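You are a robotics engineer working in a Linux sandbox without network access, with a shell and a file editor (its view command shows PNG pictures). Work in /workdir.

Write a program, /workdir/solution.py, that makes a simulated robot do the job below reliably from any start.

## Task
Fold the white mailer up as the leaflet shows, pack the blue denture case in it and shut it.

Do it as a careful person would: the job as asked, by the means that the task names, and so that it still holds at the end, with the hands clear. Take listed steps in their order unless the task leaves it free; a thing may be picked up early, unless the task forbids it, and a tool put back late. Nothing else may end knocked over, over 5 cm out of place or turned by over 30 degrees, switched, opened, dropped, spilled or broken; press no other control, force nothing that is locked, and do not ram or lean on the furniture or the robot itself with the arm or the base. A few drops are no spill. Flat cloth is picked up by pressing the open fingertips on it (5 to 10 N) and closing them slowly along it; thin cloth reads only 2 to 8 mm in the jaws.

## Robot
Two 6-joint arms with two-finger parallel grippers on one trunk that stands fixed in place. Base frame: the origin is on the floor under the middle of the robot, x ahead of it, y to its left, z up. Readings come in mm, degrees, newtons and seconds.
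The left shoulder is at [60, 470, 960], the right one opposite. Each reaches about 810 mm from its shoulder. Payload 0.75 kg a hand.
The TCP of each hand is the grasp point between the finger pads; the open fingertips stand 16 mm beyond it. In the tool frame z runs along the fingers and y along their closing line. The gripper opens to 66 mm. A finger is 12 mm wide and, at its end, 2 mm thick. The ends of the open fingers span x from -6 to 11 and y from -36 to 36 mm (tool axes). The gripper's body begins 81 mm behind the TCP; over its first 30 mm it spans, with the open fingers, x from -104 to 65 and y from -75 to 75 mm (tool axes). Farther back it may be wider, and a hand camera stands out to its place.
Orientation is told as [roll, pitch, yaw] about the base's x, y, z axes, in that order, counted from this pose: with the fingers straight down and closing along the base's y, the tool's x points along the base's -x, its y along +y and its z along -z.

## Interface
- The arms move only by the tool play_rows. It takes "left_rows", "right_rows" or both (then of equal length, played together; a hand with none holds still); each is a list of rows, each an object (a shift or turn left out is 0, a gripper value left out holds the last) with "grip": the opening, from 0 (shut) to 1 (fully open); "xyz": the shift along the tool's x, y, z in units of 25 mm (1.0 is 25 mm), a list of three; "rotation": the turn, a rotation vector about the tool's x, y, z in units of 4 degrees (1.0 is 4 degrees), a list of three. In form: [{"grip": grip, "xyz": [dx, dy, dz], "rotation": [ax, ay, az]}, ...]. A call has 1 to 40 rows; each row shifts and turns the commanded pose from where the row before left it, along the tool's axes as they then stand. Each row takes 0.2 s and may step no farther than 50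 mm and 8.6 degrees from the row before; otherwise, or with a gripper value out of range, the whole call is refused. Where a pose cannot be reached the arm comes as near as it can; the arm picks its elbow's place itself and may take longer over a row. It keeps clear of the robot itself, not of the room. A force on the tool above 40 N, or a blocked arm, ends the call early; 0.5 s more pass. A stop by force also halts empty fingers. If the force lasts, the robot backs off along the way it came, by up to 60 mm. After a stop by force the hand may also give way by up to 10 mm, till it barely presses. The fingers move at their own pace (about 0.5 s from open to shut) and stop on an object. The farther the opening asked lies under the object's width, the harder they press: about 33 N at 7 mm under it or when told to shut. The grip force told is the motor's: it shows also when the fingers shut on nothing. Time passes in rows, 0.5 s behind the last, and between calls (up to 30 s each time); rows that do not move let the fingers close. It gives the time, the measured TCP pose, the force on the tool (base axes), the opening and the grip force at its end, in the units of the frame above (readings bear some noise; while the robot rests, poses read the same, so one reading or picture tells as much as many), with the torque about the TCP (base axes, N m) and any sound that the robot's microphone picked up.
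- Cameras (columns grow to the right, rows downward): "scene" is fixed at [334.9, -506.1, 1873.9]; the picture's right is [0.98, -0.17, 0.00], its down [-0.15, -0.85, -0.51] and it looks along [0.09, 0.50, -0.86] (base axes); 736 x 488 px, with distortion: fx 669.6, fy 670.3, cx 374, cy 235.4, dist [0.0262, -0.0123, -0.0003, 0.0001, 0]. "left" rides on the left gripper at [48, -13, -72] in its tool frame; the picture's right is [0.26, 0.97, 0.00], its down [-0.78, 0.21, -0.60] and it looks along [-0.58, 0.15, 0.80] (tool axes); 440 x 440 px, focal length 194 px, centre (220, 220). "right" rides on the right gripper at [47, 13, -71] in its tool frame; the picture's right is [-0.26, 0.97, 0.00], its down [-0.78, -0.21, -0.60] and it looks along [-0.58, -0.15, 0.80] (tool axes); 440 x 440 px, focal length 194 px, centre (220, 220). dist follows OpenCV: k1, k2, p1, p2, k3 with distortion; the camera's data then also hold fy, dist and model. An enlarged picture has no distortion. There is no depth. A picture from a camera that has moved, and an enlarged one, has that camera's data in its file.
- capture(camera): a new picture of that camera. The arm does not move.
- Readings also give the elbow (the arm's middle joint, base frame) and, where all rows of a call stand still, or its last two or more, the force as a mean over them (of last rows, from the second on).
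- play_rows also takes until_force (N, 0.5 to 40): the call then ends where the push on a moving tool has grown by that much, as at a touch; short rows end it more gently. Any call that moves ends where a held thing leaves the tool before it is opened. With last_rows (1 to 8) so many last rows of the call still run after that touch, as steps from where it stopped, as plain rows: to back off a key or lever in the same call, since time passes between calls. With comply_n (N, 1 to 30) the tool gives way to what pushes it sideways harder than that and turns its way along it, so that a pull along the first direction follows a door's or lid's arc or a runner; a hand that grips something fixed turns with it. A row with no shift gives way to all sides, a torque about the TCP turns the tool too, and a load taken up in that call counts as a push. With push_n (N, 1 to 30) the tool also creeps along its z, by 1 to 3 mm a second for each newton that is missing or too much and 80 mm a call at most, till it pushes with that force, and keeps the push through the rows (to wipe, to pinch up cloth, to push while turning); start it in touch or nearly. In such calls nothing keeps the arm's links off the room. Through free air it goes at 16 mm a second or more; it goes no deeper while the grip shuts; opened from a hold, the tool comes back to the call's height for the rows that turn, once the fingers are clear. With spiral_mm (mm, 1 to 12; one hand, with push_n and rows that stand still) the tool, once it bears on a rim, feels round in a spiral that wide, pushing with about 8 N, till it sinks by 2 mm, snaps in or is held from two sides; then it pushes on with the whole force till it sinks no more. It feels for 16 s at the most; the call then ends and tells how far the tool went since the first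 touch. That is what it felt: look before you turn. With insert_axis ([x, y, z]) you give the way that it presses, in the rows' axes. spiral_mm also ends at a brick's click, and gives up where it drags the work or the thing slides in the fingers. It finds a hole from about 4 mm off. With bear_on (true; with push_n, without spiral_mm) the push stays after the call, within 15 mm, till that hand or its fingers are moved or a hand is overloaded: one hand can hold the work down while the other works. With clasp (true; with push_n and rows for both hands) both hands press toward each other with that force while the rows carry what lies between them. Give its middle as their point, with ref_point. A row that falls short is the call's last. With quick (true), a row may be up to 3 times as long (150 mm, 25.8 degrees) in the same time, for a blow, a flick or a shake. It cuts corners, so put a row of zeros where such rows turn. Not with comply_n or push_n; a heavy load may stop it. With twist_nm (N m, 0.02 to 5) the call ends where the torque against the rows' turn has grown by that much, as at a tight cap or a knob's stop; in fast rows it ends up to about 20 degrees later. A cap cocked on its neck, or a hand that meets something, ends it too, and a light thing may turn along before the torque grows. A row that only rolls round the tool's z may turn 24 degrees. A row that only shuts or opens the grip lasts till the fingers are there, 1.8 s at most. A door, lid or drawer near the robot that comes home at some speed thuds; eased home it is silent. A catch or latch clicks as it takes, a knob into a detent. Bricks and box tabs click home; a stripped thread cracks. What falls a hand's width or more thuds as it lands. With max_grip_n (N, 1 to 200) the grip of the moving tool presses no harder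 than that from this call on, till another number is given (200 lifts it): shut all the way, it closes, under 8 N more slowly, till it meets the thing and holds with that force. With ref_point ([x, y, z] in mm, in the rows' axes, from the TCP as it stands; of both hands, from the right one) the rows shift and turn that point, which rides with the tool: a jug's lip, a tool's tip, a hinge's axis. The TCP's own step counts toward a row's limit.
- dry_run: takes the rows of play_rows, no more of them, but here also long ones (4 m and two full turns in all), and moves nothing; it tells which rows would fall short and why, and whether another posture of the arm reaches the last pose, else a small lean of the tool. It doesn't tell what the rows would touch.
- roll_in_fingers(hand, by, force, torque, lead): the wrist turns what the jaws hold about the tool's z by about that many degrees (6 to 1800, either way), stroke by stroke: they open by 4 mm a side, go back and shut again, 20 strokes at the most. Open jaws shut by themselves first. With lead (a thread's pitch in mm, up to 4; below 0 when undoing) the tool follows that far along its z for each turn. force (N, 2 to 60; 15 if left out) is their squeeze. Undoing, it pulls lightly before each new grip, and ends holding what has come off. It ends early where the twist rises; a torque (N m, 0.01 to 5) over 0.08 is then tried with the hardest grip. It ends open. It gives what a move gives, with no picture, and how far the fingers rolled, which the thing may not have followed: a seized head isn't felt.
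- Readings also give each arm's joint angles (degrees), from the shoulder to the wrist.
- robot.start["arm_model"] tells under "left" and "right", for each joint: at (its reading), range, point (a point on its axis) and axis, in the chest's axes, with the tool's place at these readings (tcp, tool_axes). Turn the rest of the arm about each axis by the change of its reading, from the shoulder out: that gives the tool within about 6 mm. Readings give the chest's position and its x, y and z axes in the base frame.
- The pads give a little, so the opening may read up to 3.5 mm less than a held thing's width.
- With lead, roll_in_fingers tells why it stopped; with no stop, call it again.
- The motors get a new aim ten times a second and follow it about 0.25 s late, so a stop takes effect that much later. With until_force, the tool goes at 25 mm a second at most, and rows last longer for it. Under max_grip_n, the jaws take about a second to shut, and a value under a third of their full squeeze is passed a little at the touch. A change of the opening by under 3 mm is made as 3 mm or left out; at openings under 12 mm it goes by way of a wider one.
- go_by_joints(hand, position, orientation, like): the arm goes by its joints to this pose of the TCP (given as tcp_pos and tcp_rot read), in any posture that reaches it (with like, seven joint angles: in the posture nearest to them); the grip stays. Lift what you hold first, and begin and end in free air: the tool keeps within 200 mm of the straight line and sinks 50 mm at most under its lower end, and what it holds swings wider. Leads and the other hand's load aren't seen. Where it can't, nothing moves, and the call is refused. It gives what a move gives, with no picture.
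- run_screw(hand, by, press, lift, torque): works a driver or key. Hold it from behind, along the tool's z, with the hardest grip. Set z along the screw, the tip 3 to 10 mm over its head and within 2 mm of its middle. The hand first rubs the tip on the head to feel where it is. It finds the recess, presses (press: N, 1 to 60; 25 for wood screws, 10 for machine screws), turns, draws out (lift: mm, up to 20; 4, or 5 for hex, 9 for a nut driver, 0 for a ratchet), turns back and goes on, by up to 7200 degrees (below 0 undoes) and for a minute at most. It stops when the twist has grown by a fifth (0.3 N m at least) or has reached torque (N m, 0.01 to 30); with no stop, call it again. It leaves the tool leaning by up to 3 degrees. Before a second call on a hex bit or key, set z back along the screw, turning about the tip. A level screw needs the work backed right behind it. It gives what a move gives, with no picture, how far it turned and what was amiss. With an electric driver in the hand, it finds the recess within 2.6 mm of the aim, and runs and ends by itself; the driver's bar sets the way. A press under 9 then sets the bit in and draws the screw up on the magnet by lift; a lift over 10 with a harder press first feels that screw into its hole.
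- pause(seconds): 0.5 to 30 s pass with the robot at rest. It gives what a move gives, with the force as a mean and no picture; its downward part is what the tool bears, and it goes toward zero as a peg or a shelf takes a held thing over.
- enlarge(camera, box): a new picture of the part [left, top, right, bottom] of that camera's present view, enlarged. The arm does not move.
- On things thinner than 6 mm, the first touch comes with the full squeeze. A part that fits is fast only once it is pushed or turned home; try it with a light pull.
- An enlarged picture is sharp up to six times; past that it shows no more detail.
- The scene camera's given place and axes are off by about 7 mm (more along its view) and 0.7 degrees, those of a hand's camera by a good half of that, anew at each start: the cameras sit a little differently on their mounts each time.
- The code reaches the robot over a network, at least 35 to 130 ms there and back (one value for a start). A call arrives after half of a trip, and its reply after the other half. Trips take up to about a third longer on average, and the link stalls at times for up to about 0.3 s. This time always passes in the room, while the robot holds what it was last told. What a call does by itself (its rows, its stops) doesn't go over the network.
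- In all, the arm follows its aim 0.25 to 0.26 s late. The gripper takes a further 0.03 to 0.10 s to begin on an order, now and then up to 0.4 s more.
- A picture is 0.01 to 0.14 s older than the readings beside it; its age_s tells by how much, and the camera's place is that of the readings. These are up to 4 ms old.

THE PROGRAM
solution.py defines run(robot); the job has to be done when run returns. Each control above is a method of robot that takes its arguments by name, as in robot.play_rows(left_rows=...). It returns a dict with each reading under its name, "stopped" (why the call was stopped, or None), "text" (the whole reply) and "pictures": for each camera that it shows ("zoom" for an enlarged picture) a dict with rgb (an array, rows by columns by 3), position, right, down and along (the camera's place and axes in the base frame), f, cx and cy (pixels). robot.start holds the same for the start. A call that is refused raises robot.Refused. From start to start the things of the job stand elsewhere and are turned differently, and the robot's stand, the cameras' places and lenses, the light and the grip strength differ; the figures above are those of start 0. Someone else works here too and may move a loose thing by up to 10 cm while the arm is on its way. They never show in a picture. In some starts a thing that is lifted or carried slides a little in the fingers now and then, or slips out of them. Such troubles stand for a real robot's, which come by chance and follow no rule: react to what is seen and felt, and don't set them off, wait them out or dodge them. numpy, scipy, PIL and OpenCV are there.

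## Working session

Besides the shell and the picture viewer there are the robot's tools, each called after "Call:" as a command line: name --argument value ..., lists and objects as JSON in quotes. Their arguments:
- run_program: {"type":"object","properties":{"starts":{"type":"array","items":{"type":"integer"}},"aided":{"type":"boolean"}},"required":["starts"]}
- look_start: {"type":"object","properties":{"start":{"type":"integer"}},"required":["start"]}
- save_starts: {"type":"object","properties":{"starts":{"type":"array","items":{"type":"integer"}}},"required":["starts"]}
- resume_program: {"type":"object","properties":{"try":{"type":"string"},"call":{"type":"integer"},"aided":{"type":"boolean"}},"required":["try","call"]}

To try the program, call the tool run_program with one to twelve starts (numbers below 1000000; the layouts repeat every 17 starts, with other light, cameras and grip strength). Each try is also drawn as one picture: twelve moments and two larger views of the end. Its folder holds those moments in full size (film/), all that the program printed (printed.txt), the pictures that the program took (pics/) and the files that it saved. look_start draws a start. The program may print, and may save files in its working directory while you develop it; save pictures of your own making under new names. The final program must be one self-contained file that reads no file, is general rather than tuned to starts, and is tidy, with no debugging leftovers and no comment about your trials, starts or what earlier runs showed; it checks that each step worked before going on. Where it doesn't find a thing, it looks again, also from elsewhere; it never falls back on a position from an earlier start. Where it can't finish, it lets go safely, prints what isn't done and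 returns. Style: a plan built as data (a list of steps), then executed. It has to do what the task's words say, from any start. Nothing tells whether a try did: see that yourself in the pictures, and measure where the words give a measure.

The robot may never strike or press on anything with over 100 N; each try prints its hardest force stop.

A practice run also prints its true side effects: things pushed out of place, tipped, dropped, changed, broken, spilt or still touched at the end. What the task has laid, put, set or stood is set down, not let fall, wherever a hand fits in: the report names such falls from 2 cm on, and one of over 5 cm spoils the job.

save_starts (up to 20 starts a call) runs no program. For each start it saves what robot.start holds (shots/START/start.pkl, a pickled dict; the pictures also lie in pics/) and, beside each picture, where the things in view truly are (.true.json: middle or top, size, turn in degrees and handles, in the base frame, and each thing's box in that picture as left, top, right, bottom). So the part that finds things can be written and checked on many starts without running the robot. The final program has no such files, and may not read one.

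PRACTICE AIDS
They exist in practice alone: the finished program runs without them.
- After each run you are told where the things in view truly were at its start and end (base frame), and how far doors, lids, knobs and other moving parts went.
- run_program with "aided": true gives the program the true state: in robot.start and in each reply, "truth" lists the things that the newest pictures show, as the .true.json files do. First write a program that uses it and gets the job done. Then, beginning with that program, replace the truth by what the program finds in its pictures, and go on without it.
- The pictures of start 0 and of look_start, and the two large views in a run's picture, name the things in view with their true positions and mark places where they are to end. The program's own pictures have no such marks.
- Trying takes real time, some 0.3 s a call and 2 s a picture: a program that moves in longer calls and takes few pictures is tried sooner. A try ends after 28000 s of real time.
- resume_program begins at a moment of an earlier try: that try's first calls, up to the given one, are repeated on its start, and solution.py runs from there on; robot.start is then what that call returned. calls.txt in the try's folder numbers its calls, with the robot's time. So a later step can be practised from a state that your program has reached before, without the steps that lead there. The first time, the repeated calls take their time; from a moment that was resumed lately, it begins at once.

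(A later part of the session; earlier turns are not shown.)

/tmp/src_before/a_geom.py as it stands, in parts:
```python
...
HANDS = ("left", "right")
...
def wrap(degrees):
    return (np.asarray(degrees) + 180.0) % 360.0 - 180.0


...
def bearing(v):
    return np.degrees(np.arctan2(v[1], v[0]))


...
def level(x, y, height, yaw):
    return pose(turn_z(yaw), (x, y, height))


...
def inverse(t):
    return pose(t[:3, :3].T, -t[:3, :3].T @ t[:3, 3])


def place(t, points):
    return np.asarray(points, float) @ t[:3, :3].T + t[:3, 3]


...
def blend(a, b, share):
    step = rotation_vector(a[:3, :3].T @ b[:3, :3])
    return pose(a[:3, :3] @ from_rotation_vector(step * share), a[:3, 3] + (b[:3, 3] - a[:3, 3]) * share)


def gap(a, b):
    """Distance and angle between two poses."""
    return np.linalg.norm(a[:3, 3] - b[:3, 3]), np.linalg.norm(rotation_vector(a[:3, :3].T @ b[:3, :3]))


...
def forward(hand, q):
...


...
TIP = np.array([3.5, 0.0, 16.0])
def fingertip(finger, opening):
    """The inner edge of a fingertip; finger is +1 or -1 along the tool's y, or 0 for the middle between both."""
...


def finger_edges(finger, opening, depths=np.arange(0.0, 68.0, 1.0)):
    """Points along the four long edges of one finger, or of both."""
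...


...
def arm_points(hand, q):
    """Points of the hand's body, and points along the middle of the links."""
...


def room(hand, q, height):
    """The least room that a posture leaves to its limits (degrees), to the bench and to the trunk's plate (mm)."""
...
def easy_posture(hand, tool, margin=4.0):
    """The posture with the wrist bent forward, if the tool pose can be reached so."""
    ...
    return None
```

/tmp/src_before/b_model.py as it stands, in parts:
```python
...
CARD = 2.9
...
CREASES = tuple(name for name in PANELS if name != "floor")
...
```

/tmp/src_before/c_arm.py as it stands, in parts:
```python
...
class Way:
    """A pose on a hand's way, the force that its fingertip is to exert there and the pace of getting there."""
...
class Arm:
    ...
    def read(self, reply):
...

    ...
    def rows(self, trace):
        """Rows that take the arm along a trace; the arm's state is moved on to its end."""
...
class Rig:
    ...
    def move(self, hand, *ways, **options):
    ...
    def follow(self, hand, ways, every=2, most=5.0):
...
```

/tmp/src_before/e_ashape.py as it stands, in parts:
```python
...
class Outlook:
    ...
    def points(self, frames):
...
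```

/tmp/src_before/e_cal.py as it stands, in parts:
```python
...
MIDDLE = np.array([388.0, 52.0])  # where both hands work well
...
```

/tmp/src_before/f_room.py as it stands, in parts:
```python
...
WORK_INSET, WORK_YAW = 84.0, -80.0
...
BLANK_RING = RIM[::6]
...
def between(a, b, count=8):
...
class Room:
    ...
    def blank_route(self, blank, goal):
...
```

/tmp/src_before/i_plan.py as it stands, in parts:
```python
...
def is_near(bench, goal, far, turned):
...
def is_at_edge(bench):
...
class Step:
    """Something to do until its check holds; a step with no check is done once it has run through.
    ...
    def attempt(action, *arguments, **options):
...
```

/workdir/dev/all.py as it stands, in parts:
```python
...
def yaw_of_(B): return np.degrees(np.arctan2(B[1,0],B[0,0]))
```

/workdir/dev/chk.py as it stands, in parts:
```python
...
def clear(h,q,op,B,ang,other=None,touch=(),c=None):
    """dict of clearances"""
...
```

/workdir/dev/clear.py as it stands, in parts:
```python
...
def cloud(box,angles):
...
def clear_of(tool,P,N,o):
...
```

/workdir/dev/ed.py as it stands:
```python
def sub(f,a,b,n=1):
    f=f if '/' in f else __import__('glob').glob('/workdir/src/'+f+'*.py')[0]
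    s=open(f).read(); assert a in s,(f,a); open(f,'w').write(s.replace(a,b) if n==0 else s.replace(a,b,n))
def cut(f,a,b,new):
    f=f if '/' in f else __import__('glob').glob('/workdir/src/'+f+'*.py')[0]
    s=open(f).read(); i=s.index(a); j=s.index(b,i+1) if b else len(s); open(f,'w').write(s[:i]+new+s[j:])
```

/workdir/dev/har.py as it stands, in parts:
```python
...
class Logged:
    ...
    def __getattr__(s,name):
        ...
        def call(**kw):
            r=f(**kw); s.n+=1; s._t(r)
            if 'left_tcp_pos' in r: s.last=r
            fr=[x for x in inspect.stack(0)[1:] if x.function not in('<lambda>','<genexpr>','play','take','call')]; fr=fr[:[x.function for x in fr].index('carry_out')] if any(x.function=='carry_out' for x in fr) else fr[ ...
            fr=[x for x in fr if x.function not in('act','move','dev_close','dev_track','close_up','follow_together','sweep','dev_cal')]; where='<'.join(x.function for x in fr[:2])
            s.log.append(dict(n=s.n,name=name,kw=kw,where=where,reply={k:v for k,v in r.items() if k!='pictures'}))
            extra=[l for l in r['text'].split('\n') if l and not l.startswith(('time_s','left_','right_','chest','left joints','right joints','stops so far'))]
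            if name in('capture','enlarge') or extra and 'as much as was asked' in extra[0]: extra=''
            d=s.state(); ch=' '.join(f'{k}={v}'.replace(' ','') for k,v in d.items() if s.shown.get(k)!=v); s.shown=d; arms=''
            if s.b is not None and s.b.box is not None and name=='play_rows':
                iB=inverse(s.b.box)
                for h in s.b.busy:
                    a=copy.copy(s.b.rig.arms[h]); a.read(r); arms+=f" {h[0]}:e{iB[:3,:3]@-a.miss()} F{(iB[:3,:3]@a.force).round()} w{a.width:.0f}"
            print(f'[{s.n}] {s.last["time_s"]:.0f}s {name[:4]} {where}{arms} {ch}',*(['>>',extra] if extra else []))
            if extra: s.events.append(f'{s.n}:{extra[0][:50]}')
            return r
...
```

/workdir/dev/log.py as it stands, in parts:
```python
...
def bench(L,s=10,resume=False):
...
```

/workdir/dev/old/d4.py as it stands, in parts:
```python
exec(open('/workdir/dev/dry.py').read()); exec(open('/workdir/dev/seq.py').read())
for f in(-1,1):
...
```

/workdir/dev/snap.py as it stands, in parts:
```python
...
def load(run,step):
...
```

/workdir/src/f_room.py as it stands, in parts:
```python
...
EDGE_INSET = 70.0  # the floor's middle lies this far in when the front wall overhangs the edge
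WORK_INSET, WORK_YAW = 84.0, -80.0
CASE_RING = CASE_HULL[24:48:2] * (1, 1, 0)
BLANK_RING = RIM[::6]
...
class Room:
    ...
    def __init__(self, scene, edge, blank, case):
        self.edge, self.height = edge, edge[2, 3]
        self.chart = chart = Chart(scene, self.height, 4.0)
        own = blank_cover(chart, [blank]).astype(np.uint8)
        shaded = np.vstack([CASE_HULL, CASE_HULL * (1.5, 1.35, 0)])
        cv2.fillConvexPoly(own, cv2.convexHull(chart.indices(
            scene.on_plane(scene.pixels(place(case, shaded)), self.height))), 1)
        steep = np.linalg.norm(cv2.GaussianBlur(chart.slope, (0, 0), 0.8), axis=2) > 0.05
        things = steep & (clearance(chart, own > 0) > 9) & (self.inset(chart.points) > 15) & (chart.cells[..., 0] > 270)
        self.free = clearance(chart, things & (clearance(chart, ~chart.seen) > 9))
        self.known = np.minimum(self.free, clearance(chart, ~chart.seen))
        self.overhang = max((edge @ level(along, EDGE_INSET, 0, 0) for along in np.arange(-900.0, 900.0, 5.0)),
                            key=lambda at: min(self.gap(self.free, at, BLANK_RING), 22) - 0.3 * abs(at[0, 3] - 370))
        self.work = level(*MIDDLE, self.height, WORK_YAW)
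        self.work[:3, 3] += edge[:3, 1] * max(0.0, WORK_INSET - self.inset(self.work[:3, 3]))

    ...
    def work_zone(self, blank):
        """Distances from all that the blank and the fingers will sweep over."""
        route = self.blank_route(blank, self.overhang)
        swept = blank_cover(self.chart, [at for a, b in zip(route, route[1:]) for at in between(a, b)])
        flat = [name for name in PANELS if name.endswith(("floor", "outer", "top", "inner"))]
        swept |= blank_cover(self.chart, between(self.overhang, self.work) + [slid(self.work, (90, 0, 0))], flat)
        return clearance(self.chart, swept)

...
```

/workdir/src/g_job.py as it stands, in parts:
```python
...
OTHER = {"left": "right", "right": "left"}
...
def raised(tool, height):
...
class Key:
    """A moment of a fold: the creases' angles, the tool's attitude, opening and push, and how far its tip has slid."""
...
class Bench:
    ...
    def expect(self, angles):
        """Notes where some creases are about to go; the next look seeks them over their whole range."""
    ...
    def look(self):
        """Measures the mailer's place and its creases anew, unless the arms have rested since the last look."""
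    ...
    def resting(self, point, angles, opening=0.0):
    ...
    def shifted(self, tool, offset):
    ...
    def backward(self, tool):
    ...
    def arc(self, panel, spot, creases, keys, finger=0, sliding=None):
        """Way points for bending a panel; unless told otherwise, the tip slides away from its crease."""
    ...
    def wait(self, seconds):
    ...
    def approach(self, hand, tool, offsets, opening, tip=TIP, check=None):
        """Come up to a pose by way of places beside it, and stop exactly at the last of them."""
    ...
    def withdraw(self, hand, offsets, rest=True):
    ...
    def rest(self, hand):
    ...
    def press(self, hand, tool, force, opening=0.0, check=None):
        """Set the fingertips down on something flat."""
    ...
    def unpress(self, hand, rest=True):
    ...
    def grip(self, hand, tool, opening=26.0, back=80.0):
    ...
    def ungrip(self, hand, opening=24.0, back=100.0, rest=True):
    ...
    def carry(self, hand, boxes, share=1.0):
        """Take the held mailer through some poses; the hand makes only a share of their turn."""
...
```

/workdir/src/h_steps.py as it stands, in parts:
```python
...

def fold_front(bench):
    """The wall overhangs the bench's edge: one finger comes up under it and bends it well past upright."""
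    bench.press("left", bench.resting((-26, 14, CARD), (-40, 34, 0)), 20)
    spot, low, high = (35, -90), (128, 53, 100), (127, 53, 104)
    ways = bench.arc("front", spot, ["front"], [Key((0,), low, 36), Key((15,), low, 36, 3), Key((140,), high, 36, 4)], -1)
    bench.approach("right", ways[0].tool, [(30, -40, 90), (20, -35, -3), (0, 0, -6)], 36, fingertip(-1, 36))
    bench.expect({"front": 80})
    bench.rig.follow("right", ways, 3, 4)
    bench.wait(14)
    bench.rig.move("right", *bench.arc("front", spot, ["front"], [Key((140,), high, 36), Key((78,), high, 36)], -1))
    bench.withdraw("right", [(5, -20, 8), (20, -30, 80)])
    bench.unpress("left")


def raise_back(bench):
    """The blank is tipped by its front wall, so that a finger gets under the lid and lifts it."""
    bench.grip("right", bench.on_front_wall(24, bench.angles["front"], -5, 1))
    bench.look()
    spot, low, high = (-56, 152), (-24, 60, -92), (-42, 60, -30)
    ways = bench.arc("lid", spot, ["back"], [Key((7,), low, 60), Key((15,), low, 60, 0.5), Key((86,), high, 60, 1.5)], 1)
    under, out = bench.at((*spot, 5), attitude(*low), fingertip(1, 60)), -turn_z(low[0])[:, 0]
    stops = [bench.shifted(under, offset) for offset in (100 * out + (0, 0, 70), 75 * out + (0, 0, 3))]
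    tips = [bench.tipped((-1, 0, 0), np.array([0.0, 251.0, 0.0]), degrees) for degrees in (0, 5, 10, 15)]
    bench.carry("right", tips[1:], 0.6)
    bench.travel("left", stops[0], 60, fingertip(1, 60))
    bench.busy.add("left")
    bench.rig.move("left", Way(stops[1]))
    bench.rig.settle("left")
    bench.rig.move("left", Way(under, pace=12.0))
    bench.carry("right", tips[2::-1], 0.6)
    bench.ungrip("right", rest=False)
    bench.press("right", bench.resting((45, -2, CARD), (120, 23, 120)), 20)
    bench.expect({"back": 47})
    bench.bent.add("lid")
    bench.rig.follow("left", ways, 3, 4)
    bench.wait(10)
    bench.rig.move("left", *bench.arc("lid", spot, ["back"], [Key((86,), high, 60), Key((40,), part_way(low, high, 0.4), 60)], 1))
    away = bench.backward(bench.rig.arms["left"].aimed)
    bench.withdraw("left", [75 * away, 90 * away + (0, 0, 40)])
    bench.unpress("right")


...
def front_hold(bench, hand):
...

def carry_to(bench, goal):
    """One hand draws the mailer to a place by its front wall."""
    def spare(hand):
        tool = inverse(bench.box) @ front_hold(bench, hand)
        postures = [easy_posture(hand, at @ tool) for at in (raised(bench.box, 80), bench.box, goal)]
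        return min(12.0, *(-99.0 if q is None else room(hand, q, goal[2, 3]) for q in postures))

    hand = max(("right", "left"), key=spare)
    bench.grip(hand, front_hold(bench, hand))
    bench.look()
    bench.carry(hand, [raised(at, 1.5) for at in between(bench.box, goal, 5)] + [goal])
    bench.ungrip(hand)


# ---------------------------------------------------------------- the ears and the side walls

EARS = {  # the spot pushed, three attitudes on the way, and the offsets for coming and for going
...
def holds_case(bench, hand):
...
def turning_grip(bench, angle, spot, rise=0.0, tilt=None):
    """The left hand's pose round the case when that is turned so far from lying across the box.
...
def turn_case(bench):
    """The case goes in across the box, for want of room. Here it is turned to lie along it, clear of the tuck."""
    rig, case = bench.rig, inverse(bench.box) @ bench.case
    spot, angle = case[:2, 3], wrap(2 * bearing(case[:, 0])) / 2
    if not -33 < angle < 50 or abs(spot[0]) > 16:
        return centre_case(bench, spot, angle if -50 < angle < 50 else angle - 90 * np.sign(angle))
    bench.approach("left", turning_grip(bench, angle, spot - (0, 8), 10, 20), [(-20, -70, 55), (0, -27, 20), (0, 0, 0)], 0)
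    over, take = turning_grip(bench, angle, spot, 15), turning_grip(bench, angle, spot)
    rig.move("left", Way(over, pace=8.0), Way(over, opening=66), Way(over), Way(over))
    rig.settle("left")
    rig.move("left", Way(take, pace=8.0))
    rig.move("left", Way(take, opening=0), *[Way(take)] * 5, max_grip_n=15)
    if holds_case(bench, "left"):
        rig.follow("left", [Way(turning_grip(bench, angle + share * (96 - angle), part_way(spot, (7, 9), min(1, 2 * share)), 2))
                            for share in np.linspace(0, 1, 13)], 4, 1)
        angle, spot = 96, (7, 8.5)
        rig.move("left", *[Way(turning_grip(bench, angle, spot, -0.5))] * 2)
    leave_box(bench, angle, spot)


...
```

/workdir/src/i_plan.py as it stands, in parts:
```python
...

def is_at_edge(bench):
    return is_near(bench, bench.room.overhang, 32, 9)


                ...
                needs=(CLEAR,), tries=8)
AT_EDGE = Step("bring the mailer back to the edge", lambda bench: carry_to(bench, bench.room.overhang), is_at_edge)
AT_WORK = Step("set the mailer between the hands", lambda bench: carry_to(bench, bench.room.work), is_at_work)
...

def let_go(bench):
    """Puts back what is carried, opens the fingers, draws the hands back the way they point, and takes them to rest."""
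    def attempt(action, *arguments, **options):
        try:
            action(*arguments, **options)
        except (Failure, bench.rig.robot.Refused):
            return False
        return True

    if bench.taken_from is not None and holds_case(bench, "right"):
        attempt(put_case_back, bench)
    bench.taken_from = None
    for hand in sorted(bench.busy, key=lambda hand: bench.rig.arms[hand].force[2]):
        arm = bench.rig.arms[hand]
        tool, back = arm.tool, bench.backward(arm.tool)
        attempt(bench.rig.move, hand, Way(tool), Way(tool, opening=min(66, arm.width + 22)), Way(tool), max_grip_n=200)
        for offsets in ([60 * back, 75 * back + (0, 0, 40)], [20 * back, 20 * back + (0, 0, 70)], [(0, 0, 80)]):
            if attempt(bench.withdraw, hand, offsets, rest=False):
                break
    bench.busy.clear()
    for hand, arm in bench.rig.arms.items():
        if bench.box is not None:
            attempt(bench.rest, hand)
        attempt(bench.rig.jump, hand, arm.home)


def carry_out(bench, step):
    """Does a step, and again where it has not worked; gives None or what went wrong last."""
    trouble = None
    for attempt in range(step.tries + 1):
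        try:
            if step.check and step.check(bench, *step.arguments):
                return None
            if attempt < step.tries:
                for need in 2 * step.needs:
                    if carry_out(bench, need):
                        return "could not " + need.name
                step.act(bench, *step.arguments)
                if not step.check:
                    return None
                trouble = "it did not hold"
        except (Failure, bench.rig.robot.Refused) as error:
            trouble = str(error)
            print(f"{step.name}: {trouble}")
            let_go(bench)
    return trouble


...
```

```bash
cd /workdir && cat > dev/t55.py <<'P'
exec(open('/workdir/dev/snap.py').read()); exec(open('/workdir/dev/clear.py').read())
b=load('066_start46',16); print({k:round(v) for k,v in b.angles.items() if k in('lid','tuck','front','back','left wing','right wing')})
for r in ('066_start35','066_start36','066_start41','066_start45','062_start18','062_start19','062_start27'):
    c=load(r,16); k=inverse(c.box)@c.case; print(r,{k:round(v) for k,v in c.angles.items() if k in('lid','tuck','front','back','left wing')},k[:2,3],round(float(wrap(2*bearing(k[:,0]))/2)))
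P,N=cloud(b.box,b.angles)
def show(name,tools,os_):
    for i,(p,q) in enumerate(zip(tools,tools[1:])):
        res=[clear_of(blend(p,q,s),P,N,os_[i]+(os_[i+1]-os_[i])*s) for s in np.linspace(0,1,7)]
        print(name,i,'finger',[f'{r[0][0]:.0f}{r[0][1][0]}' for r in res],'body',[f'{r[1][0]:.0f}{r[1][1][0]}' for r in res],'tip',place(inverse(b.box)@q,TIP))
for spot,angle in(((-4,-.4),5),((0,4),0),((0,0),-10),((0,3),25)):
    spot=np.array(spot); t=turning_grip(b,angle,spot-(0,8),10,20); over,take=turning_grip(b,angle,spot,15),turning_grip(b,angle,spot)
    print(spot,angle); show('in',[b.shifted(t,o) for o in[(-20,-70,55),(0,-27,20),(0,0,0)]]+[over,over,take],[0,0,0,0,66,66])
angle,spot=96,(7,8.5)
at=lambda dy,rise,tilt: turning_grip(b,angle,np.add(spot,(0,dy)),rise,tilt)
e=at(-11.5,10,20); show('out',[turning_grip(b,angle,spot,-.5),at(-1,7,8),at(-4.5,14,9),at(-4.5,14,9),e,b.shifted(e,(0,-27,20)),b.shifted(e,(-20,-70,55))],[63,63,63,0,0,0,0])
P
OMP_NUM_THREADS=1 python3 dev/t55.py
```

```text
{'front': 89, 'back': 89, 'lid': -10, 'tuck': 67, 'left wing': 0, 'right wing': 0}
066_start35 {'front': 89, 'back': 89, 'lid': -11, 'tuck': 68, 'left wing': 0} [-1.3  6.2] 0
066_start36 {'front': 89, 'back': 89, 'lid': -11, 'tuck': 69, 'left wing': 0} [-2.6  1.5] -1
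066_start41 {'front': 89, 'back': 89, 'lid': -9, 'tuck': 68, 'left wing': 0} [-3.8  1.6] 1
066_start45 {'front': 89, 'back': 89, 'lid': -10, 'tuck': 68, 'left wing': 0} [-1.9 -0.4] 0
062_start18 {'front': 89, 'back': 89, 'lid': -10, 'tuck': 66, 'left wing': 0} [-6.4  0.3] 5
062_start19 {'front': 89, 'back': 89, 'lid': -11, 'tuck': 70, 'left wing': 0} [-0.1  2.1] 0
062_start27 {'front': 89, 'back': 89, 'lid': -10, 'tuck': 67, 'left wing': 0} [-4.9 12.5] 0
[-4.  -0.4] 5
in 0 finger ['55f', '45f', '35f', '25f', '16f', '8f', '5f'] body ['89f', '80f', '72f', '63f', '54f', '45f', '37f'] tip [ -4.  -41.6  58.7]
in 1 finger ['5f', '4f', '3f', '3f', '2f', '2f', '2f'] body ['37f', '32f', '26f', '21f', '16f', '11f', '6f'] tip [ -4.  -14.6  38.7]
in 2 finger ['2f', '5f', '9f', '13f', '17f', '21f', '25f'] body ['6f', '6f', '7f', '9f', '12f', '11t', '8t'] tip [-4.  -0.4 35.9]
in 3 finger ['25f', '25f', '25f', '24f', '24f', '23f', '22l'] body ['8t', '8t', '8t', '8t', '8t', '8t', '8t'] tip [-4.  -0.4 35.9]
in 4 finger ['22l', '21l', '20l', '19l', '17f', '16f', '14f'] body ['8t', '10t', '12t', '14t', '14f', '13f', '13f'] tip [-4.  -0.4 20.9]
[0 4] 0
in 0 finger ['52f', '42f', '33f', '24f', '16f', '10f', '8f'] body ['87l', '79l', '70f', '62f', '53f', '44f', '35f'] tip [  0.  -37.2  58.7]
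in 1 finger ['8f', '7f', '6f', '6f', '6f', '6f', '6f'] body ['35f', '30f', '25f', '20f', '14f', '9f', '4f'] tip [  0.  -10.2  38.7]
in 2 finger ['6f', '9f', '13f', '17f', '21f', '26f', '30f'] body ['4f', '7f', '10f', '14f', '15t', '11t', '7t'] tip [-0.   4.  35.9]
in 3 finger ['30f', '30f', '30f', '30f', '30f', '28l', '23l'] body ['7t', '7t', '7t', '7t', '7t', '7t', '7t'] tip [-0.   4.  35.9]
in 4 finger ['23l', '22l', '21l', '20l', '19l', '18l', '17l'] body ['7t', '9t', '12t', '14t', '16t', '17l', '16l'] tip [-0.   4.  20.9]
[0 0] -10
in 0 finger ['55f', '45f', '34f', '25f', '17f', '10f', '7f'] body ['87l', '79l', '71f', '62f', '53f', '44f', '36f'] tip [ -0.  -41.2  58.7]
in 1 finger ['7f', '5f', '5f', '4f', '3f', '2f', '1f'] body ['36f', '30f', '25f', '20f', '15f', '10f', '6f'] tip [ -0.  -14.2  38.7]
in 2 finger ['1f', '5f', '8f', '12f', '16f', '21f', '25f'] body ['6f', '6f', '7f', '9f', '11f', '10t', '6t'] tip [-0.  -0.  35.9]
in 3 finger ['25f', '24f', '23f', '23f', '22f', '21f', '20f'] body ['6t', '6t', '6t', '6t', '6t', '6t', '6t'] tip [-0.  -0.  35.9]
in 4 finger ['20f', '19f', '17f', '16f', '14f', '13f', '11f'] body ['6t', '9t', '10t', '12f', '11f', '10f', '9f'] tip [-0.  -0.  20.9]
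[0 3] 25
in 0 finger ['53f', '43f', '33f', '24f', '17f', '11f', '8f'] body ['83f', '75f', '66f', '57f', '49f', '41f', '33f'] tip [  0.  -38.2  58.7]
in 1 finger ['8f', '8f', '8f', '7f', '7f', '6f', '5f'] body ['33f', '28f', '23f', '19f', '14f', '9f', '5f'] tip [  0.  -11.2  38.7]
in 2 finger ['5f', '7f', '10f', '14f', '18f', '23f', '27f'] body ['5f', '6f', '7f', '8f', '7t', '4t', '2t'] tip [-0.   3.  35.9]
in 3 finger ['27f', '24f', '22f', '20f', '18f', '16f', '15f'] body ['2t', '2t', '2t', '2t', '2t', '2t', '2t'] tip [-0.   3.  35.9]
in 4 finger ['15f', '13f', '11f', '10f', '8f', '6f', '5f'] body ['2t', '3t', '5t', '7l', '6f', '4f', '3f'] tip [-0.   3.  20.9]
out 0 finger ['-5l', '-4l', '-3l', '-3l', '-2l', '-2l', '-2l'] body ['-1l', '-1l', '-1l', '-1l', '-1l', '-1l', '-1l'] tip [ 7.   5.  31.3]
out 1 finger ['-2l', '-0l', '1l', '1l', '3l', '4l', '4l'] body ['-1l', '-1l', '-1l', '-1l', '-1l', '-1t', '-1t'] tip [ 7.   1.2 38.7]
out 2 finger ['4l', '9l', '14l', '19l', '24l', '28l', '33l'] body ['-1t', '-1t', '-1t', '-1t', '-1t', '-1t', '-1t'] tip [ 7.   1.2 38.7]
out 3 finger ['33l', '31f', '28f', '25f', '23f', '20f', '17f'] body ['-1t', '-1t', '-1t', '-0t', '2t', '4t', '4f'] tip [ 7.  -9.2 38.7]
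out 4 finger ['17f', '16f', '15f', '14f', '13f', '13f', '12f'] body ['4f', '9f', '12t', '15t', '18t', '22t', '25t'] tip [  7.  -36.2  58.7]
out 5 finger ['12f', '12f', '18f', '24f', '33f', '44f', '55f'] body ['25t', '30t', '36t', '43t', '51t', '60t', '68t'] tip [-13.  -79.2  93.7]
```

```bash
cd /workdir && cat > dev/t56.py <<'P'
exec(open('/workdir/dev/snap.py').read()); exec(open('/workdir/dev/clear.py').read())
HAND_BOXES=HAND_BOXES[:4]
b=load('066_start46',16); b.angles['lid']=-9;b.angles['tuck']=69
P,N=cloud(b.box,b.angles); s=np.isin(N,['front','tuck','lid','left top','right top','left wing','right wing']); P,N=P[s][::2],N[s][::2]
def cl(t,o): r=clear_of(t,P,N,o); return min(r[0][0],r[1][0])
for angle,spot in((0,(-3,0)),(0,(-3,7)),(25,(0,3)),(-25,(0,3)),(96,(7,8.5))):
    print(angle,spot)
    for rise in(15,25,35,45,55,70):
        print(rise,*[ '|'.join(f'{cl(turning_grip(b,angle,np.add(spot,(0,dy)),rise-26*np.sin(np.radians(tilt)),tilt),0):3.0f}' for tilt in(0,5,10,15,20)) for dy in(0,-10,-20,-30,-45)],sep='    ')
P
OMP_NUM_THREADS=1 python3 dev/t56.py
```

```text
0 (-3, 0)
15      7| 12| 16| 11|  5     12| 14|  9|  4| -1     10|  6|  2| -3| -6      2| -2| -6| -6| -6     -4| -4| -4| -3| -3
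25     -0|  5| 17| 18| 13      4| 15| 16| 11|  7     13| 12|  9|  5|  1      7|  4|  1| -2| -3     -0| -2| -2| -2| -1
35     -1|  2| 13| 23| 21      1| 12| 22| 19| 15     11| 18| 15| 12|  9     13| 11|  9|  6|  4      4|  4|  4|  4|  4
45     -1| -1|  9| 18| 29     -1|  9| 18| 27| 23      9| 19| 23| 20| 18     19| 19| 17| 15| 13     14| 13| 13| 12| 11
55     -1| -1|  7| 18| 28     -1|  6| 17| 28| 32      7| 16| 27| 29| 27     17| 26| 27| 25| 23     26| 25| 24| 23| 23
70      8| 13| 18| 25| 34     10| 16| 24| 33| 43     13| 22| 32| 42| 42     20| 30| 41| 43| 41     33| 43| 42| 41| 41
0 (-3, 7)
15      4|  8| 14| 15|  9      9| 13| 14|  9|  3     14| 11|  7|  2| -3      8|  4| -1| -5| -7     -4| -5| -5| -5| -5
25     -1| -1| 10| 21| 17      1|  8| 19| 16| 11      6| 18| 14| 10|  5     13| 10|  6|  3| -1      1| -1| -1| -1| -2
35     -1| -1|  6| 16| 25     -1|  5| 16| 24| 19      4| 15| 20| 17| 13     14| 16| 13| 10|  8      8|  6|  4|  3|  3
45     -1| -1|  3| 12| 22     -1|  2| 12| 21| 27      2| 12| 21| 25| 22     12| 21| 21| 19| 16     17| 15| 13| 12| 10
55     -1| -1|  1| 11| 22     -1| -1| 10| 21| 31     -0|  9| 20| 31| 30     10| 19| 30| 28| 25     24| 26| 25| 24| 22
70      6| 10| 15| 21| 28      8| 13| 19| 28| 37     10| 17| 26| 36| 45     15| 24| 34| 44| 42     27| 38| 43| 42| 40
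25 (0, 3)
15     -0|  3|  7| 10|  5      5|  8|  9|  5|  3     10|  8|  5|  2| -1      6|  3| -1| -4| -6     -5| -5| -4| -4| -4
25     -1| -1|  2| 12| 13     -1| -0| 11| 13|  9      2|  9| 11|  8|  5      8|  9|  6|  3| -0      0| -2| -1| -2| -2
35     -1| -1| -1|  8| 17     -1| -1|  7| 17| 17     -1|  6| 17| 16| 13      6| 15| 13| 10|  8      6|  5|  4|  4|  3
45     -1| -1| -1|  4| 14     -1| -1|  4| 13| 24     -1|  4| 13| 23| 21      4| 13| 19| 17| 15     15| 14| 13| 12| 11
55     -1| -1|  0|  7| 16     -1| -1|  4| 14| 25     -1|  2| 13| 24| 29      2| 11| 22| 26| 24     16| 26| 25| 24| 23
70      4|  9| 14| 20| 27      6| 12| 18| 25| 33      9| 15| 22| 31| 41     11| 19| 29| 39| 41     20| 31| 42| 41| 40
-25 (0, 3)
15      1|  4|  7| 10|  5      5|  8|  9|  5|  3     10|  8|  5|  2| -2      6|  3| -1| -4| -7     -5| -5| -4| -4| -4
25     -1| -1|  1| 12| 13     -1| -0| 11| 13|  9      2|  9| 11|  8|  5      8|  9|  6|  3| -0      0| -2| -1| -2| -2
35     -1| -1| -1|  8| 17     -1| -1|  7| 17| 17     -1|  6| 17| 16| 13      5| 15| 13| 10|  8      6|  5|  4|  4|  3
45     -1| -1| -1|  4| 14     -1| -1|  4| 13| 24     -1|  4| 13| 23| 21      4| 13| 19| 17| 15     15| 14| 13| 12| 11
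55     -1| -1|  0|  7| 16     -1| -1|  4| 14| 25     -1|  2| 13| 24| 29      2| 11| 22| 26| 24     16| 26| 25| 24| 23
70      4|  9| 14| 20| 27      6| 12| 18| 25| 33      9| 15| 22| 31| 41     11| 19| 29| 39| 41     20| 31| 42| 41| 40
96 (7, 8.5)
15     -1| -1| -1| -1|  1     -1| -1| -1|  2|  6     -1|  1|  3|  6|  9      5|  6|  8|  5|  1      4|  0| -3| -6| -4
25     -1| -1| -1| -1| -1     -1| -1| -1| -1| -0     -1| -1| -1| -1|  9     -1| -1| -1|  8|  8      4|  5|  3| -0| -3
35     -1| -1| -1| -1| -1     -1| -1| -1| -1| -1     -1| -1| -1| -1|  6     -1| -1| -1|  5| 15     -1| -1|  8|  6|  4
45     -1| -1| -1| -1| -1     -1| -1| -1| -1| -1     -1| -1| -1| -1|  2     -1| -1| -1|  2| 12     -1| -1|  7| 14| 12
55     -1| -1| -1| -1| -1     -1| -1| -1| -1| -0     -1| -1| -1| -1|  4     -1| -1| -1|  0| 11     -1| -1|  6| 15| 24
70     -1| -0|  3|  6| 11     -1|  1|  4|  9| 14     -1|  1|  6| 11| 17     -1|  2|  8| 14| 21     -1|  3| 11| 21| 32
```

```bash
cd /workdir && python3 - <<'P'
exec(open('dev/ed.py').read())
sub('h',"""    bench.approach("left", turning_grip(bench, angle, spot - (0, 8), 10, 20), [(-20, -70, 55), (0, -27, 20), (0, 0, 0)], 0)
    over, take = turning_grip(bench, angle, spot, 15), turning_grip(bench, angle, spot)
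""","""    bench.approach("left", turning_grip(bench, angle, spot - (0, 2), 20, 13), [(-20, -55, 52), (0, -13, 19), (0, 0, 0)], 0)
    over, take = turning_grip(bench, angle, spot, 14, 4), turning_grip(bench, angle, spot)
""")
cut('i','def let_go(bench):','def carry_out','''def attempt(bench, action, *arguments, **options):
    try:
        action(*arguments, **options)
    except (Failure, bench.rig.robot.Refused):
        return False
    return True


def free_hand(bench, hand):
    """Lets go and draws the hand back the way it points. If the mailer comes along, it is put back for another try."""
    rig, arm = bench.rig, bench.rig.arms[hand]
    tool, back = arm.tool, bench.backward(arm.tool)
    holding = arm.opening < arm.width - 1.5
    for opening in (min(63, arm.width + 14) if holding else arm.width, 0, 12, 66):
        attempt(bench, rig.move, hand, Way(tool), Way(tool, opening=opening), Way(tool), max_grip_n=200)
        seen = attempt(bench, bench.look)
        attempt(bench, bench.withdraw, hand, [35 * back], rest=False)
        if not seen or attempt(bench, bench.confirm, 14):
            break
        attempt(bench, rig.move, hand, Way(tool, pace=12.0))
    for offsets in ([25 * back, 40 * back + (0, 0, 40)], [(0, 0, 70)]):
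        if attempt(bench, bench.withdraw, hand, offsets, rest=False):
            break


def let_go(bench):
    """Puts back what is carried, frees the hands, the one that holds the mailer down last, and takes them to rest."""
    if bench.taken_from is not None and holds_case(bench, "right"):
        attempt(bench, put_case_back, bench)
    bench.taken_from = None
    for hand in sorted(bench.busy, key=lambda hand: bench.rig.arms[hand].force[2]):
        free_hand(bench, hand)
    bench.busy.clear()
    for hand, arm in bench.rig.arms.items():
        if bench.box is not None:
            attempt(bench, bench.rest, hand)
        attempt(bench, bench.rig.jump, hand, arm.home)


''')
sub('i','''    for attempt in range(step.tries + 1):''','''    for tries in range(step.tries + 1):''')
sub('i','''            if attempt < step.tries:''','''            if tries < step.tries:''')
P
OMP_NUM_THREADS=1 python3 dev/t41.py 066_start49; sed -n 130,210p src/e_ashape.py; grep -n "def track" -B12 -A32 src/e_cal.py | cut -d- -f2-
```

```text
        return strength, outlook.weight * self.view.shows(outlook.pixels) * sample(self.clear, inside), striped[:, 0]

    def score(self, box, angles, slack=1.0, edges=EDGES):
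        """The length of edge that shows where it should, less what is missing; and the whole length in view."""
        offsets = np.arange(-2 * slack, 2 * slack + 0.1, 1.0)
        strength, weight, striped = self.strengths(Outlook(self.view, box, angles, edges), offsets)
        found = (np.minimum(strength, 1.0) * np.exp(-0.5 * (offsets / (1.5 * slack)) ** 2)).max(1)
        weight = weight * (1 + striped)
        return weight @ (found - 0.4), weight.sum()

    def refine(self, box, angles, reaches):
        """Fits the mailer's place and creases to the edges near by."""
        def state(x):
            return slid(box, x[:3]), {name: angles[name] + change for name, change in zip(CREASES, x[3:])}

        angles, held = with_locks(angles)
        spread = np.r_[4.0, 4.0, 2.0, [0.3 if name in held else 3.0 for name in CREASES]]
        x = np.zeros(len(spread))
        for reach in reaches:
            outlook, offsets = Outlook(self.view, *state(x)), np.arange(-reach - 1, reach + 1.01, 0.5)
            strength, weight, _ = self.strengths(outlook, offsets)
            shift, height = nearest_peak(strength, offsets, 1.0, reach)
            goal = (outlook.pixels * outlook.normals).sum(1) + shift
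            x, _ = fit_lines(lambda p: (self.view.pixels(outlook.points(frames_of(*state(p)))) * outlook.normals).sum(1) - goal,
                             x, spread, weight * np.clip(height, 0, 1) * (height > 0.3), max(0.7, reach / 4))
        return state(x)

    def places(self, box, angles, far, turned, step):
        """The likeliest places of the mailer within some distance and turn, by the run of the picture's lines."""
        down, right = np.gradient(cv2.GaussianBlur(self.layers[..., 0], (0, 0), 1.2))
        lines = (right + 1j * down) ** 2 / (right ** 2 + down ** 2 + 0.0004) * self.clear
        lines = cv2.GaussianBlur(np.dstack([lines.real, lines.imag]).astype(np.float32), (0, 0), 0.5 * step * self.scale)
        shifts = np.stack(np.meshgrid(*[np.arange(-far, far + 0.1, step)] * 2), -1).reshape(-1, 2)
        found = []
        for yaw in np.arange(-turned, turned + 0.1, 0.6 * step):
            at = slid(box, (0, 0, yaw))
            outlook = Outlook(self.view, at, angles, EDGES[::4])
            points, run = outlook.points(frames_of(at, angles)), (outlook.normals @ (1, 1j)) ** 2
            moves = np.array([self.view.pixels(points + way) - outlook.pixels for way in box[:3, :2].T])
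            seen = sample(lines, outlook.pixels + np.tensordot(shifts, moves, 1))
            score = (seen[..., 0] * run.real + seen[..., 1] * run.imag) @ outlook.weight
            found += [(score[k], *shifts[k], yaw) for k in np.argsort(-score)[:12]]
        chosen = []
        for _, *x in sorted(found, reverse=True):
            if all(np.abs(np.subtract(x, other)).max() > 1.5 * step for other in chosen):
                chosen.append(x)
        return [slid(box, x) for x in chosen[:4]]

    def scan(self, box, angles, name, wide):
        """The likeliest angle of one crease, or the likeliest curl of a whole side wall."""
        step = {"back": 1.5, "lid": 1.5}.get(name, 3.0)
        changes = np.arange(-30.0, 125.0, step) - angles[name] if wide else np.arange(-5, 6) * step
        options = [{name: angles[name] + change} for change in changes]
        if wide and name.endswith("outer"):
            creases = [NAMES[k] for k in moved_by(name)]
            options = [dict(zip(creases, curl)) for curl in SIDE_CURLS + [[angles[crease] for crease in creases]]]
        edges = EDGES[np.isin(EDGES[:, 0], moved_by(name))][::2]
        return {**angles, **max(options, key=lambda option: self.score(box, {**angles, **option}, 1.5, edges)[0]
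                                - (0.02 if wide else 0.2) * abs(option[name] - angles[name]))}

    def polish(self, box, angles, creases=()):
        """Searches near by, one thing at a time, and some creases over their whole range; gives the score too."""
        for _ in range(2):
            for name in dict.fromkeys((*creases, "front", "back", "lid")):
                if name.endswith("outer") or name not in with_locks(angles)[1]:
                    angles = self.scan(box, angles, name, name in creases)
            for way in np.diag([1.0, 1.0, 0.4]):
                box = max((slid(box, far * way) for far in np.arange(-5.0, 5.1, 1.0)),
                          key=lambda at: self.score(at, angles, 1.0, EDGES[::2])[0])
            box, angles = self.refine(box, angles, (2, 2))
        return (*self.score(box, angles), box, angles)

    def fit(self, box, angles, creases, far=12.0, turned=6.0, step=2.5):
        """The state that fits best, and a measure of how much of it shows."""
        fits = [self.refine(at, angles, (4, 2)) for at in self.places(box, angles, far, turned, step)]
        fits = sorted(fits, key=lambda fit: -self.score(*fit)[0])[:2]
        fits = [(*self.polish(*fit, wide), wide) for fit in fits for wide in {(), tuple(creases)}]
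        score, length, box, angles, _ = max(fits, key=lambda fit: fit[0] - 6 * bool(fit[4]))
        return box, angles, score / (length + 60)
    def close_up(self, points, margin=25.0):
        """An enlarged picture of the scene round some points."""
        scale = self.scene.focal[0] / np.linalg.norm(points.mean(0) - self.scene.frame[:3, 3])
        pixels, size = self.scene.pixels(points), self.scene.size
        low, high = pixels.min(0) - margin * scale, pixels.max(0) + margin * scale
        half = size / 2 * np.clip(((high - low) / size).max(), 1 / 6, 1.0)
        middle = np.clip((low + high) / 2, half, size - half)
        box = [int(v) for v in (*np.ceil(middle - half), *np.floor(middle + half))]
        view = View(self.rig.robot.enlarge(camera="scene", box=box)["pictures"]["zoom"])
        view.frame = self.relaid(view)
        return view

69:    def track(self, box, angles, creases):
        """The mailer's place and creases as the scene camera shows them; if it is not near by, it is sought farther off."""
        def near(at):
            likeness = Likeness(self.close_up(box_points(at, angles), 45.0))
            first = likeness.fit(at, angles, creases)
            if first[2] > 0.4:
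                return first
            return max(first, likeness.fit(*first[:2], ["back", "lid", *creases]), key=lambda f: f[2])

        fit = near(box)
        if fit[2] < 0.36:
            wide = Likeness(self.close_up(box_points(box, angles), 140.0))
            fit = max(fit, near(wide.fit(box, angles, creases, 125.0, 45.0, 5.0)[0]), key=lambda f: f[2])
        if fit[2] < 0.25:
            raise Failure("the mailer is not to be seen")
        return fit

    def hand_view(self, hand):
        view = View(self.rig.robot.capture(camera=hand)["pictures"][hand])
        view.frame = self.rig.arms[hand].tool @ self.mounts[hand]
        return view

    def hidden_share(self, hand, q, height):
        """How much of an arm stands between the scene camera and the middle of the bench."""
        below = self.scene.on_plane(self.scene.pixels(np.vstack(arm_points(hand, q))), height)
        return np.clip(1.5 - np.linalg.norm(below[:, :2] - MIDDLE - (60.0, -20.0), axis=1) / 320.0, 0.0, 1.0).mean()

    def viewpoints(self, hand, blank, count, seed):
        """Postures over the work, as unlike as can be, from which the hand's camera sees much of the blank."""
        chance, lens, height = np.random.default_rng(seed), self.lenses[hand], blank[2, 3]
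        middle, rim, found = np.r_[(blank[:2, 3] + MIDDLE) / 2, height], place(blank, RIM[::4]), []
        for _ in range(2500):
            spot = middle + chance.uniform((-80, -100, 95), (60, 80, 135))
```

View /workdir/pics/t.png

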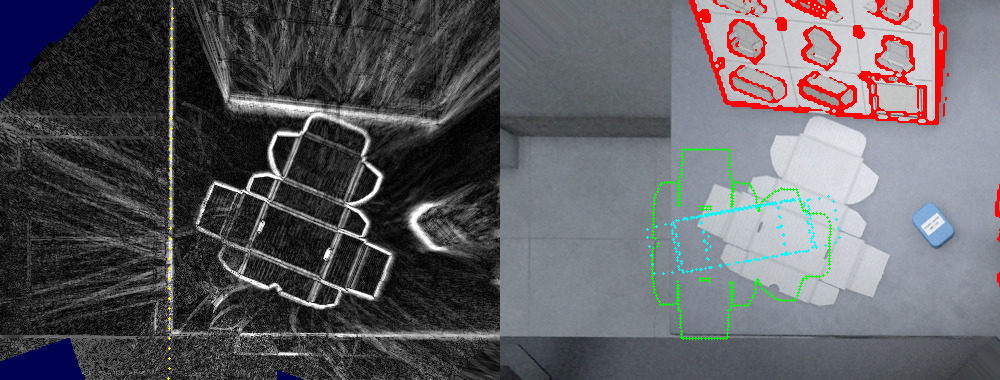

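View /workdir/runs/066_start49/film/11_434s.png

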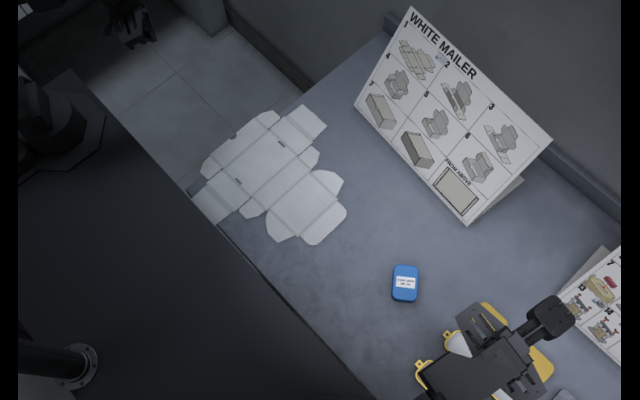

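```bash
cd /workdir && python3 - <<'P'
import pickle,glob,json
for r in ('066_start49',):
    D=pickle.load(open(f'runs/{r}/log.pkl','rb'))
    print([t for e in D['log'] for t in e['reply'].get('truth',[]) if 'leaf' in t['name']][:60:20])
for i in range(17):
    for f in glob.glob(f'shots/{i}/pics/*.true.json'):
        for t in json.load(open(f))['things']:
            if 'leaf' in t['name']: print(i,t['centre'],t['size'],t['yaw'],t.get('tilt'))
P
python3 - <<'P'
exec(open('/workdir/dev/ed.py').read())
sub('f',"""        self.work = level(*MIDDLE, self.height, WORK_YAW)
""","""        slanting = abs(bearing(edge[:, 0]) - SLANT_YAW) < 25
        self.slant = self.overhang if slanting else level(MIDDLE[0] - 35, MIDDLE[1] - 35, self.height, SLANT_YAW)
        self.work = level(*MIDDLE, self.height, WORK_YAW)
""")
sub('f',"WORK_INSET, WORK_YAW = 84.0, -80.0\n","SLANT_YAW = -45.0  # so turned, the lid is toward the left hand and the front wall toward the right\nWORK_INSET, WORK_YAW = 84.0, -80.0\n")
sub('f',"""        route = self.blank_route(blank, self.overhang)
""","""        route = self.blank_route(blank, self.overhang) + [self.slant]
""")
sub('f',"between(self.overhang, self.work) +","between(self.slant, self.work) +")
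cut('h','def fold_front(bench):','def raise_back','''def spare_room(bench, hand, tools):
    """The least room that an arm has in some poses."""
    postures = [easy_posture(hand, tool) for tool in tools]
    if any(q is None for q in postures) or np.abs(np.diff(postures, axis=0)).max() > 90:
        return -99.0
    return min(room(hand, q, bench.box[2, 3]) for q in postures)


def fold_front(bench):
    """The wall overhangs the bench's edge: one finger comes up under it and bends it well past upright."""
    hand = "right" if bench.room.slant is bench.room.overhang else "left"
    holder, holding = OTHER[hand], {"right": (-40, 34, 0), "left": (-117, 45, 0)}[hand]
    bench.press(holder, bench.resting((-26, 14, CARD), holding), 20)
    spot, low, high = (35, -90), (128, 53, 100), (127, 53, 104)
    ways = bench.arc("front", spot, ["front"], [Key((0,), low, 36), Key((15,), low, 36, 3), Key((140,), high, 36, 4)], -1)
    bench.approach(hand, ways[0].tool, [(30, -40, 90), (20, -35, -3), (0, 0, -6)], 36, fingertip(-1, 36))
    bench.expect({"front": 80})
    bench.rig.follow(hand, ways, 3, 4)
    bench.wait(14)
    bench.rig.move(hand, *bench.arc("front", spot, ["front"], [Key((140,), high, 36), Key((78,), high, 36)], -1))
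    bench.withdraw(hand, [(5, -20, 8), (20, -30, 80)])
    bench.unpress(holder)


''')
cut('h','def carry_to(bench, goal):','# ---------------------------------------------------------------- the ears','''def carry_to(bench, goal):
    """One hand draws the mailer by its front wall to a place, or as far toward it as it can."""
    def spare(hand, end):
        tool = inverse(bench.box) @ front_hold(bench, hand)
        return min(12.0, spare_room(bench, hand, [at @ tool for at in (raised(bench.box, 80), *between(bench.box, end, 4))]))

    ends = [blend(bench.box, goal, share) for share in (1.0, 0.7, 0.4)]
    end = next((end for end in ends if max(spare(hand, end) for hand in HANDS) > 4), goal)
    hand = max(("right", "left"), key=lambda hand: spare(hand, end))
    bench.grip(hand, front_hold(bench, hand))
    bench.look()
    bench.carry(hand, [raised(at, 1.5) for at in between(bench.box, end, 5)] + [end])
    bench.ungrip(hand)


''')
sub('i','''def is_at_edge(bench):
    return is_near(bench, bench.room.overhang, 32, 9)''','''def is_aslant(bench):
    return is_near(bench, bench.room.slant, 32, 9)''')
sub('i','''AT_EDGE = Step("bring the mailer back to the edge", lambda bench: carry_to(bench, bench.room.overhang), is_at_edge)''','''ASLANT = Step("turn the lid toward the left hand", lambda bench: carry_to(bench, bench.room.slant), is_aslant)''')
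sub('i','AT_EDGE','ASLANT',0)
sub('/workdir/dev/har.py','AT_EDGE','ASLANT',0)
P
cat > dev/dry.py <<'P'
exec(open('/workdir/dev/snap.py').read())
import inspect
def dry(b,obst=None):
    LOG=[]; b.pressed=set(); b.clicks_before=dict.fromkeys(HANDS,0); b.taken_from=None; b.rig.clicks=b.rig.calls=0; b.unsure=[]; b.bent=set(CREASES); b.seen_at=b.case_seen_at=None
    def play(traces,**o):
        w=[x.function for x in inspect.stack(0)[1:6] if x.function not in('move','sweep','follow_together')][:2]
        for h,tr in traces.items():
            a=b.rig.arms[h]; a.rows(tr); a.reading=a.goal-a.offsets; a.width=a.opening; o_=b.rig.arms[OTHER[h]]
            def pts(h,q): B,L=arm_points(h,q); return np.vstack([B,L[:8],place(forward(h,q),finger_edges(0,30,np.arange(0,68,10.)))])
            Q=pts(o_.hand,o_.goal)
            LOG.append(('<'.join(w),h[0],min(room(h,q,700) for q,_,_ in tr),min(np.linalg.norm(pts(h,q)[:,None]-Q,axis=2).min() for q,_,_ in tr),
                        min(np.linalg.norm(pts(h,q)[:,None]-obst,axis=2).min() for q,_,_ in tr) if obst is not None else 99,tr[-1][0]))
    b.rig.play=play; b.wait=lambda s:None; b.look=lambda:None; b.confirm=lambda *a:None
    return LOG
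def report(name,LOG):
    if LOG: print(name,*[f'| {t} {min(LOG,key=lambda r:r[k])[k]:.0f} {min(LOG,key=lambda r:r[k])[1]}:{min(LOG,key=lambda r:r[k])[0]}' for k,t in((2,'room'),(3,'arms'),(4,'obst'))])
    LOG.clear()
P
cat > dev/t57.py <<'P'
exec(open('/workdir/dev/dry.py').read())
b=load('066_start49',6); R=b.room; R.slant=level(MIDDLE[0]-35,MIDDLE[1]-35,R.height,-45)
A,B=np.array([640,85,740.]),np.array([600,-330,740.]); ob=np.array([A+(B-A)*u+v*np.array([90,-9,266.]) for u in np.linspace(0,1,30) for v in np.linspace(0,1,20)])
L=dry(b,ob); print(b.box[:2,3],yaw_of_(b.box),R.work[:2,3])
fold_front(b); print([ (r[0],r[1],r[5].round()) for r in L if r[0].startswith(('press','follow'))][::3]); report('front',L)
for k in range(3):
    if not is_aslant(b): s=b.box; carry_to(b,R.slant); print([ (r[0],r[1],r[5].round()) for r in L if r[0].startswith(('grip','carry'))],'blank gap',[round(R.gap(R.free,at,BLANK_RING)) for at in between(s,b.box)]); report('carry',L); print(b.box[:2,3],yaw_of_(b.box))
for n,f,a in(('raise',raise_back,()),('back',fold_back,()),('work',carry_to,(R.work,)),('earsl',fold_ears,('left',)),('earsr',fold_ears,('right',)),('sidel',fold_side,('left',)),('sider',fold_side,('right',)),('tuck',fold_tuck,())):
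    f(b,*a); report(n,L)
b.case=b.box@level(0,3,CARD,90)
for n,f,a in(('wingl',fold_wing,('left',)),('wingr',fold_wing,('right',)),('shut',shut_lid,())): f(b,*a); report(n,L)
P
OMP_NUM_THREADS=1 python3 dev/t57.py
```

```text
[{'name': 'leaflet', 'centre': [726.0, -134.0, 873.0], 'size': [420.0, 193.0, 265.0], 'yaw': -95.0, 'tilt': 0, 'foot_top_z': [740.0, 1005.0]}]
2 [677.0, 402.0, 873.0] [420.0, 193.0, 265.0] -44.0 0
2 [677.0, 402.0, 873.0] [420.0, 193.0, 265.0] -44.0 0
2 [677.0, 402.0, 873.0] [420.0, 193.0, 265.0] -44.0 0
4 [629.0, 437.0, 873.0] [420.0, 193.0, 265.0] -55.0 0
4 [629.0, 437.0, 873.0] [420.0, 193.0, 265.0] -55.0 0
4 [629.0, 437.0, 873.0] [420.0, 193.0, 265.0] -55.0 0
5 [603.0, 489.0, 873.0] [420.0, 193.0, 265.0] -44.0 0
5 [603.0, 489.0, 873.0] [420.0, 193.0, 265.0] -44.0 0
5 [603.0, 489.0, 873.0] [420.0, 193.0, 265.0] -44.0 0
6 [707.0, 339.0, 873.0] [420.0, 193.0, 265.0] -60.0 0
6 [707.0, 339.0, 873.0] [420.0, 193.0, 265.0] -60.0 0
6 [707.0, 339.0, 873.0] [420.0, 193.0, 265.0] -60.0 0
12 [640.0, 445.0, 873.0] [420.0, 193.0, 265.0] -46.0 0
12 [640.0, 445.0, 873.0] [420.0, 193.0, 265.0] -46.0 0
12 [640.0, 445.0, 873.0] [420.0, 193.0, 265.0] -46.0 0
16 [622.0, 383.0, 873.0] [420.0, 193.0, 265.0] -49.0 0
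16 [622.0, 383.0, 873.0] [420.0, 193.0, 265.0] -49.0 0
16 [622.0, 383.0, 873.0] [420.0, 193.0, 265.0] -49.0 0
[369.6 126.6] -178.95085968251672 [388.  52.]Traceback (most recent call last):
  File "/workdir/dev/t57.py", line 5, in <module>
    fold_front(b); print([ (r[0],r[1],r[5].round()) for r in L if r[0].startswith(('press','follow'))][::3]); report('front',L)
    ~~~~~~~~~~^^^
  File "/workdir/src/h_steps.py", line 69, in fold_front
    bench.rig.follow(hand, ways, 3, 4)
    ~~~~~~~~~~~~~~~~^^^^^^^^^^^^^^^^^^
  File "/workdir/src/c_arm.py", line 191, in follow
    self.follow_together({hand: ways}, every, most)
    ~~~~~~~~~~~~~~~~~~~~^^^^^^^^^^^^^^^^^^^^^^^^^^^
  File "/workdir/src/c_arm.py", line 200, in follow_together
    self.play({hand: self.arms[hand].trace(part[hand]) for hand in ways})
                     ~~~~~~~~~~~~~~~~~~~~~^^^^^^^^^^^^
  File "/workdir/src/c_arm.py", line 110, in trace
    raise Failure(f"the {self.hand} arm cannot follow its way")
Failure: the left arm cannot follow its way
```

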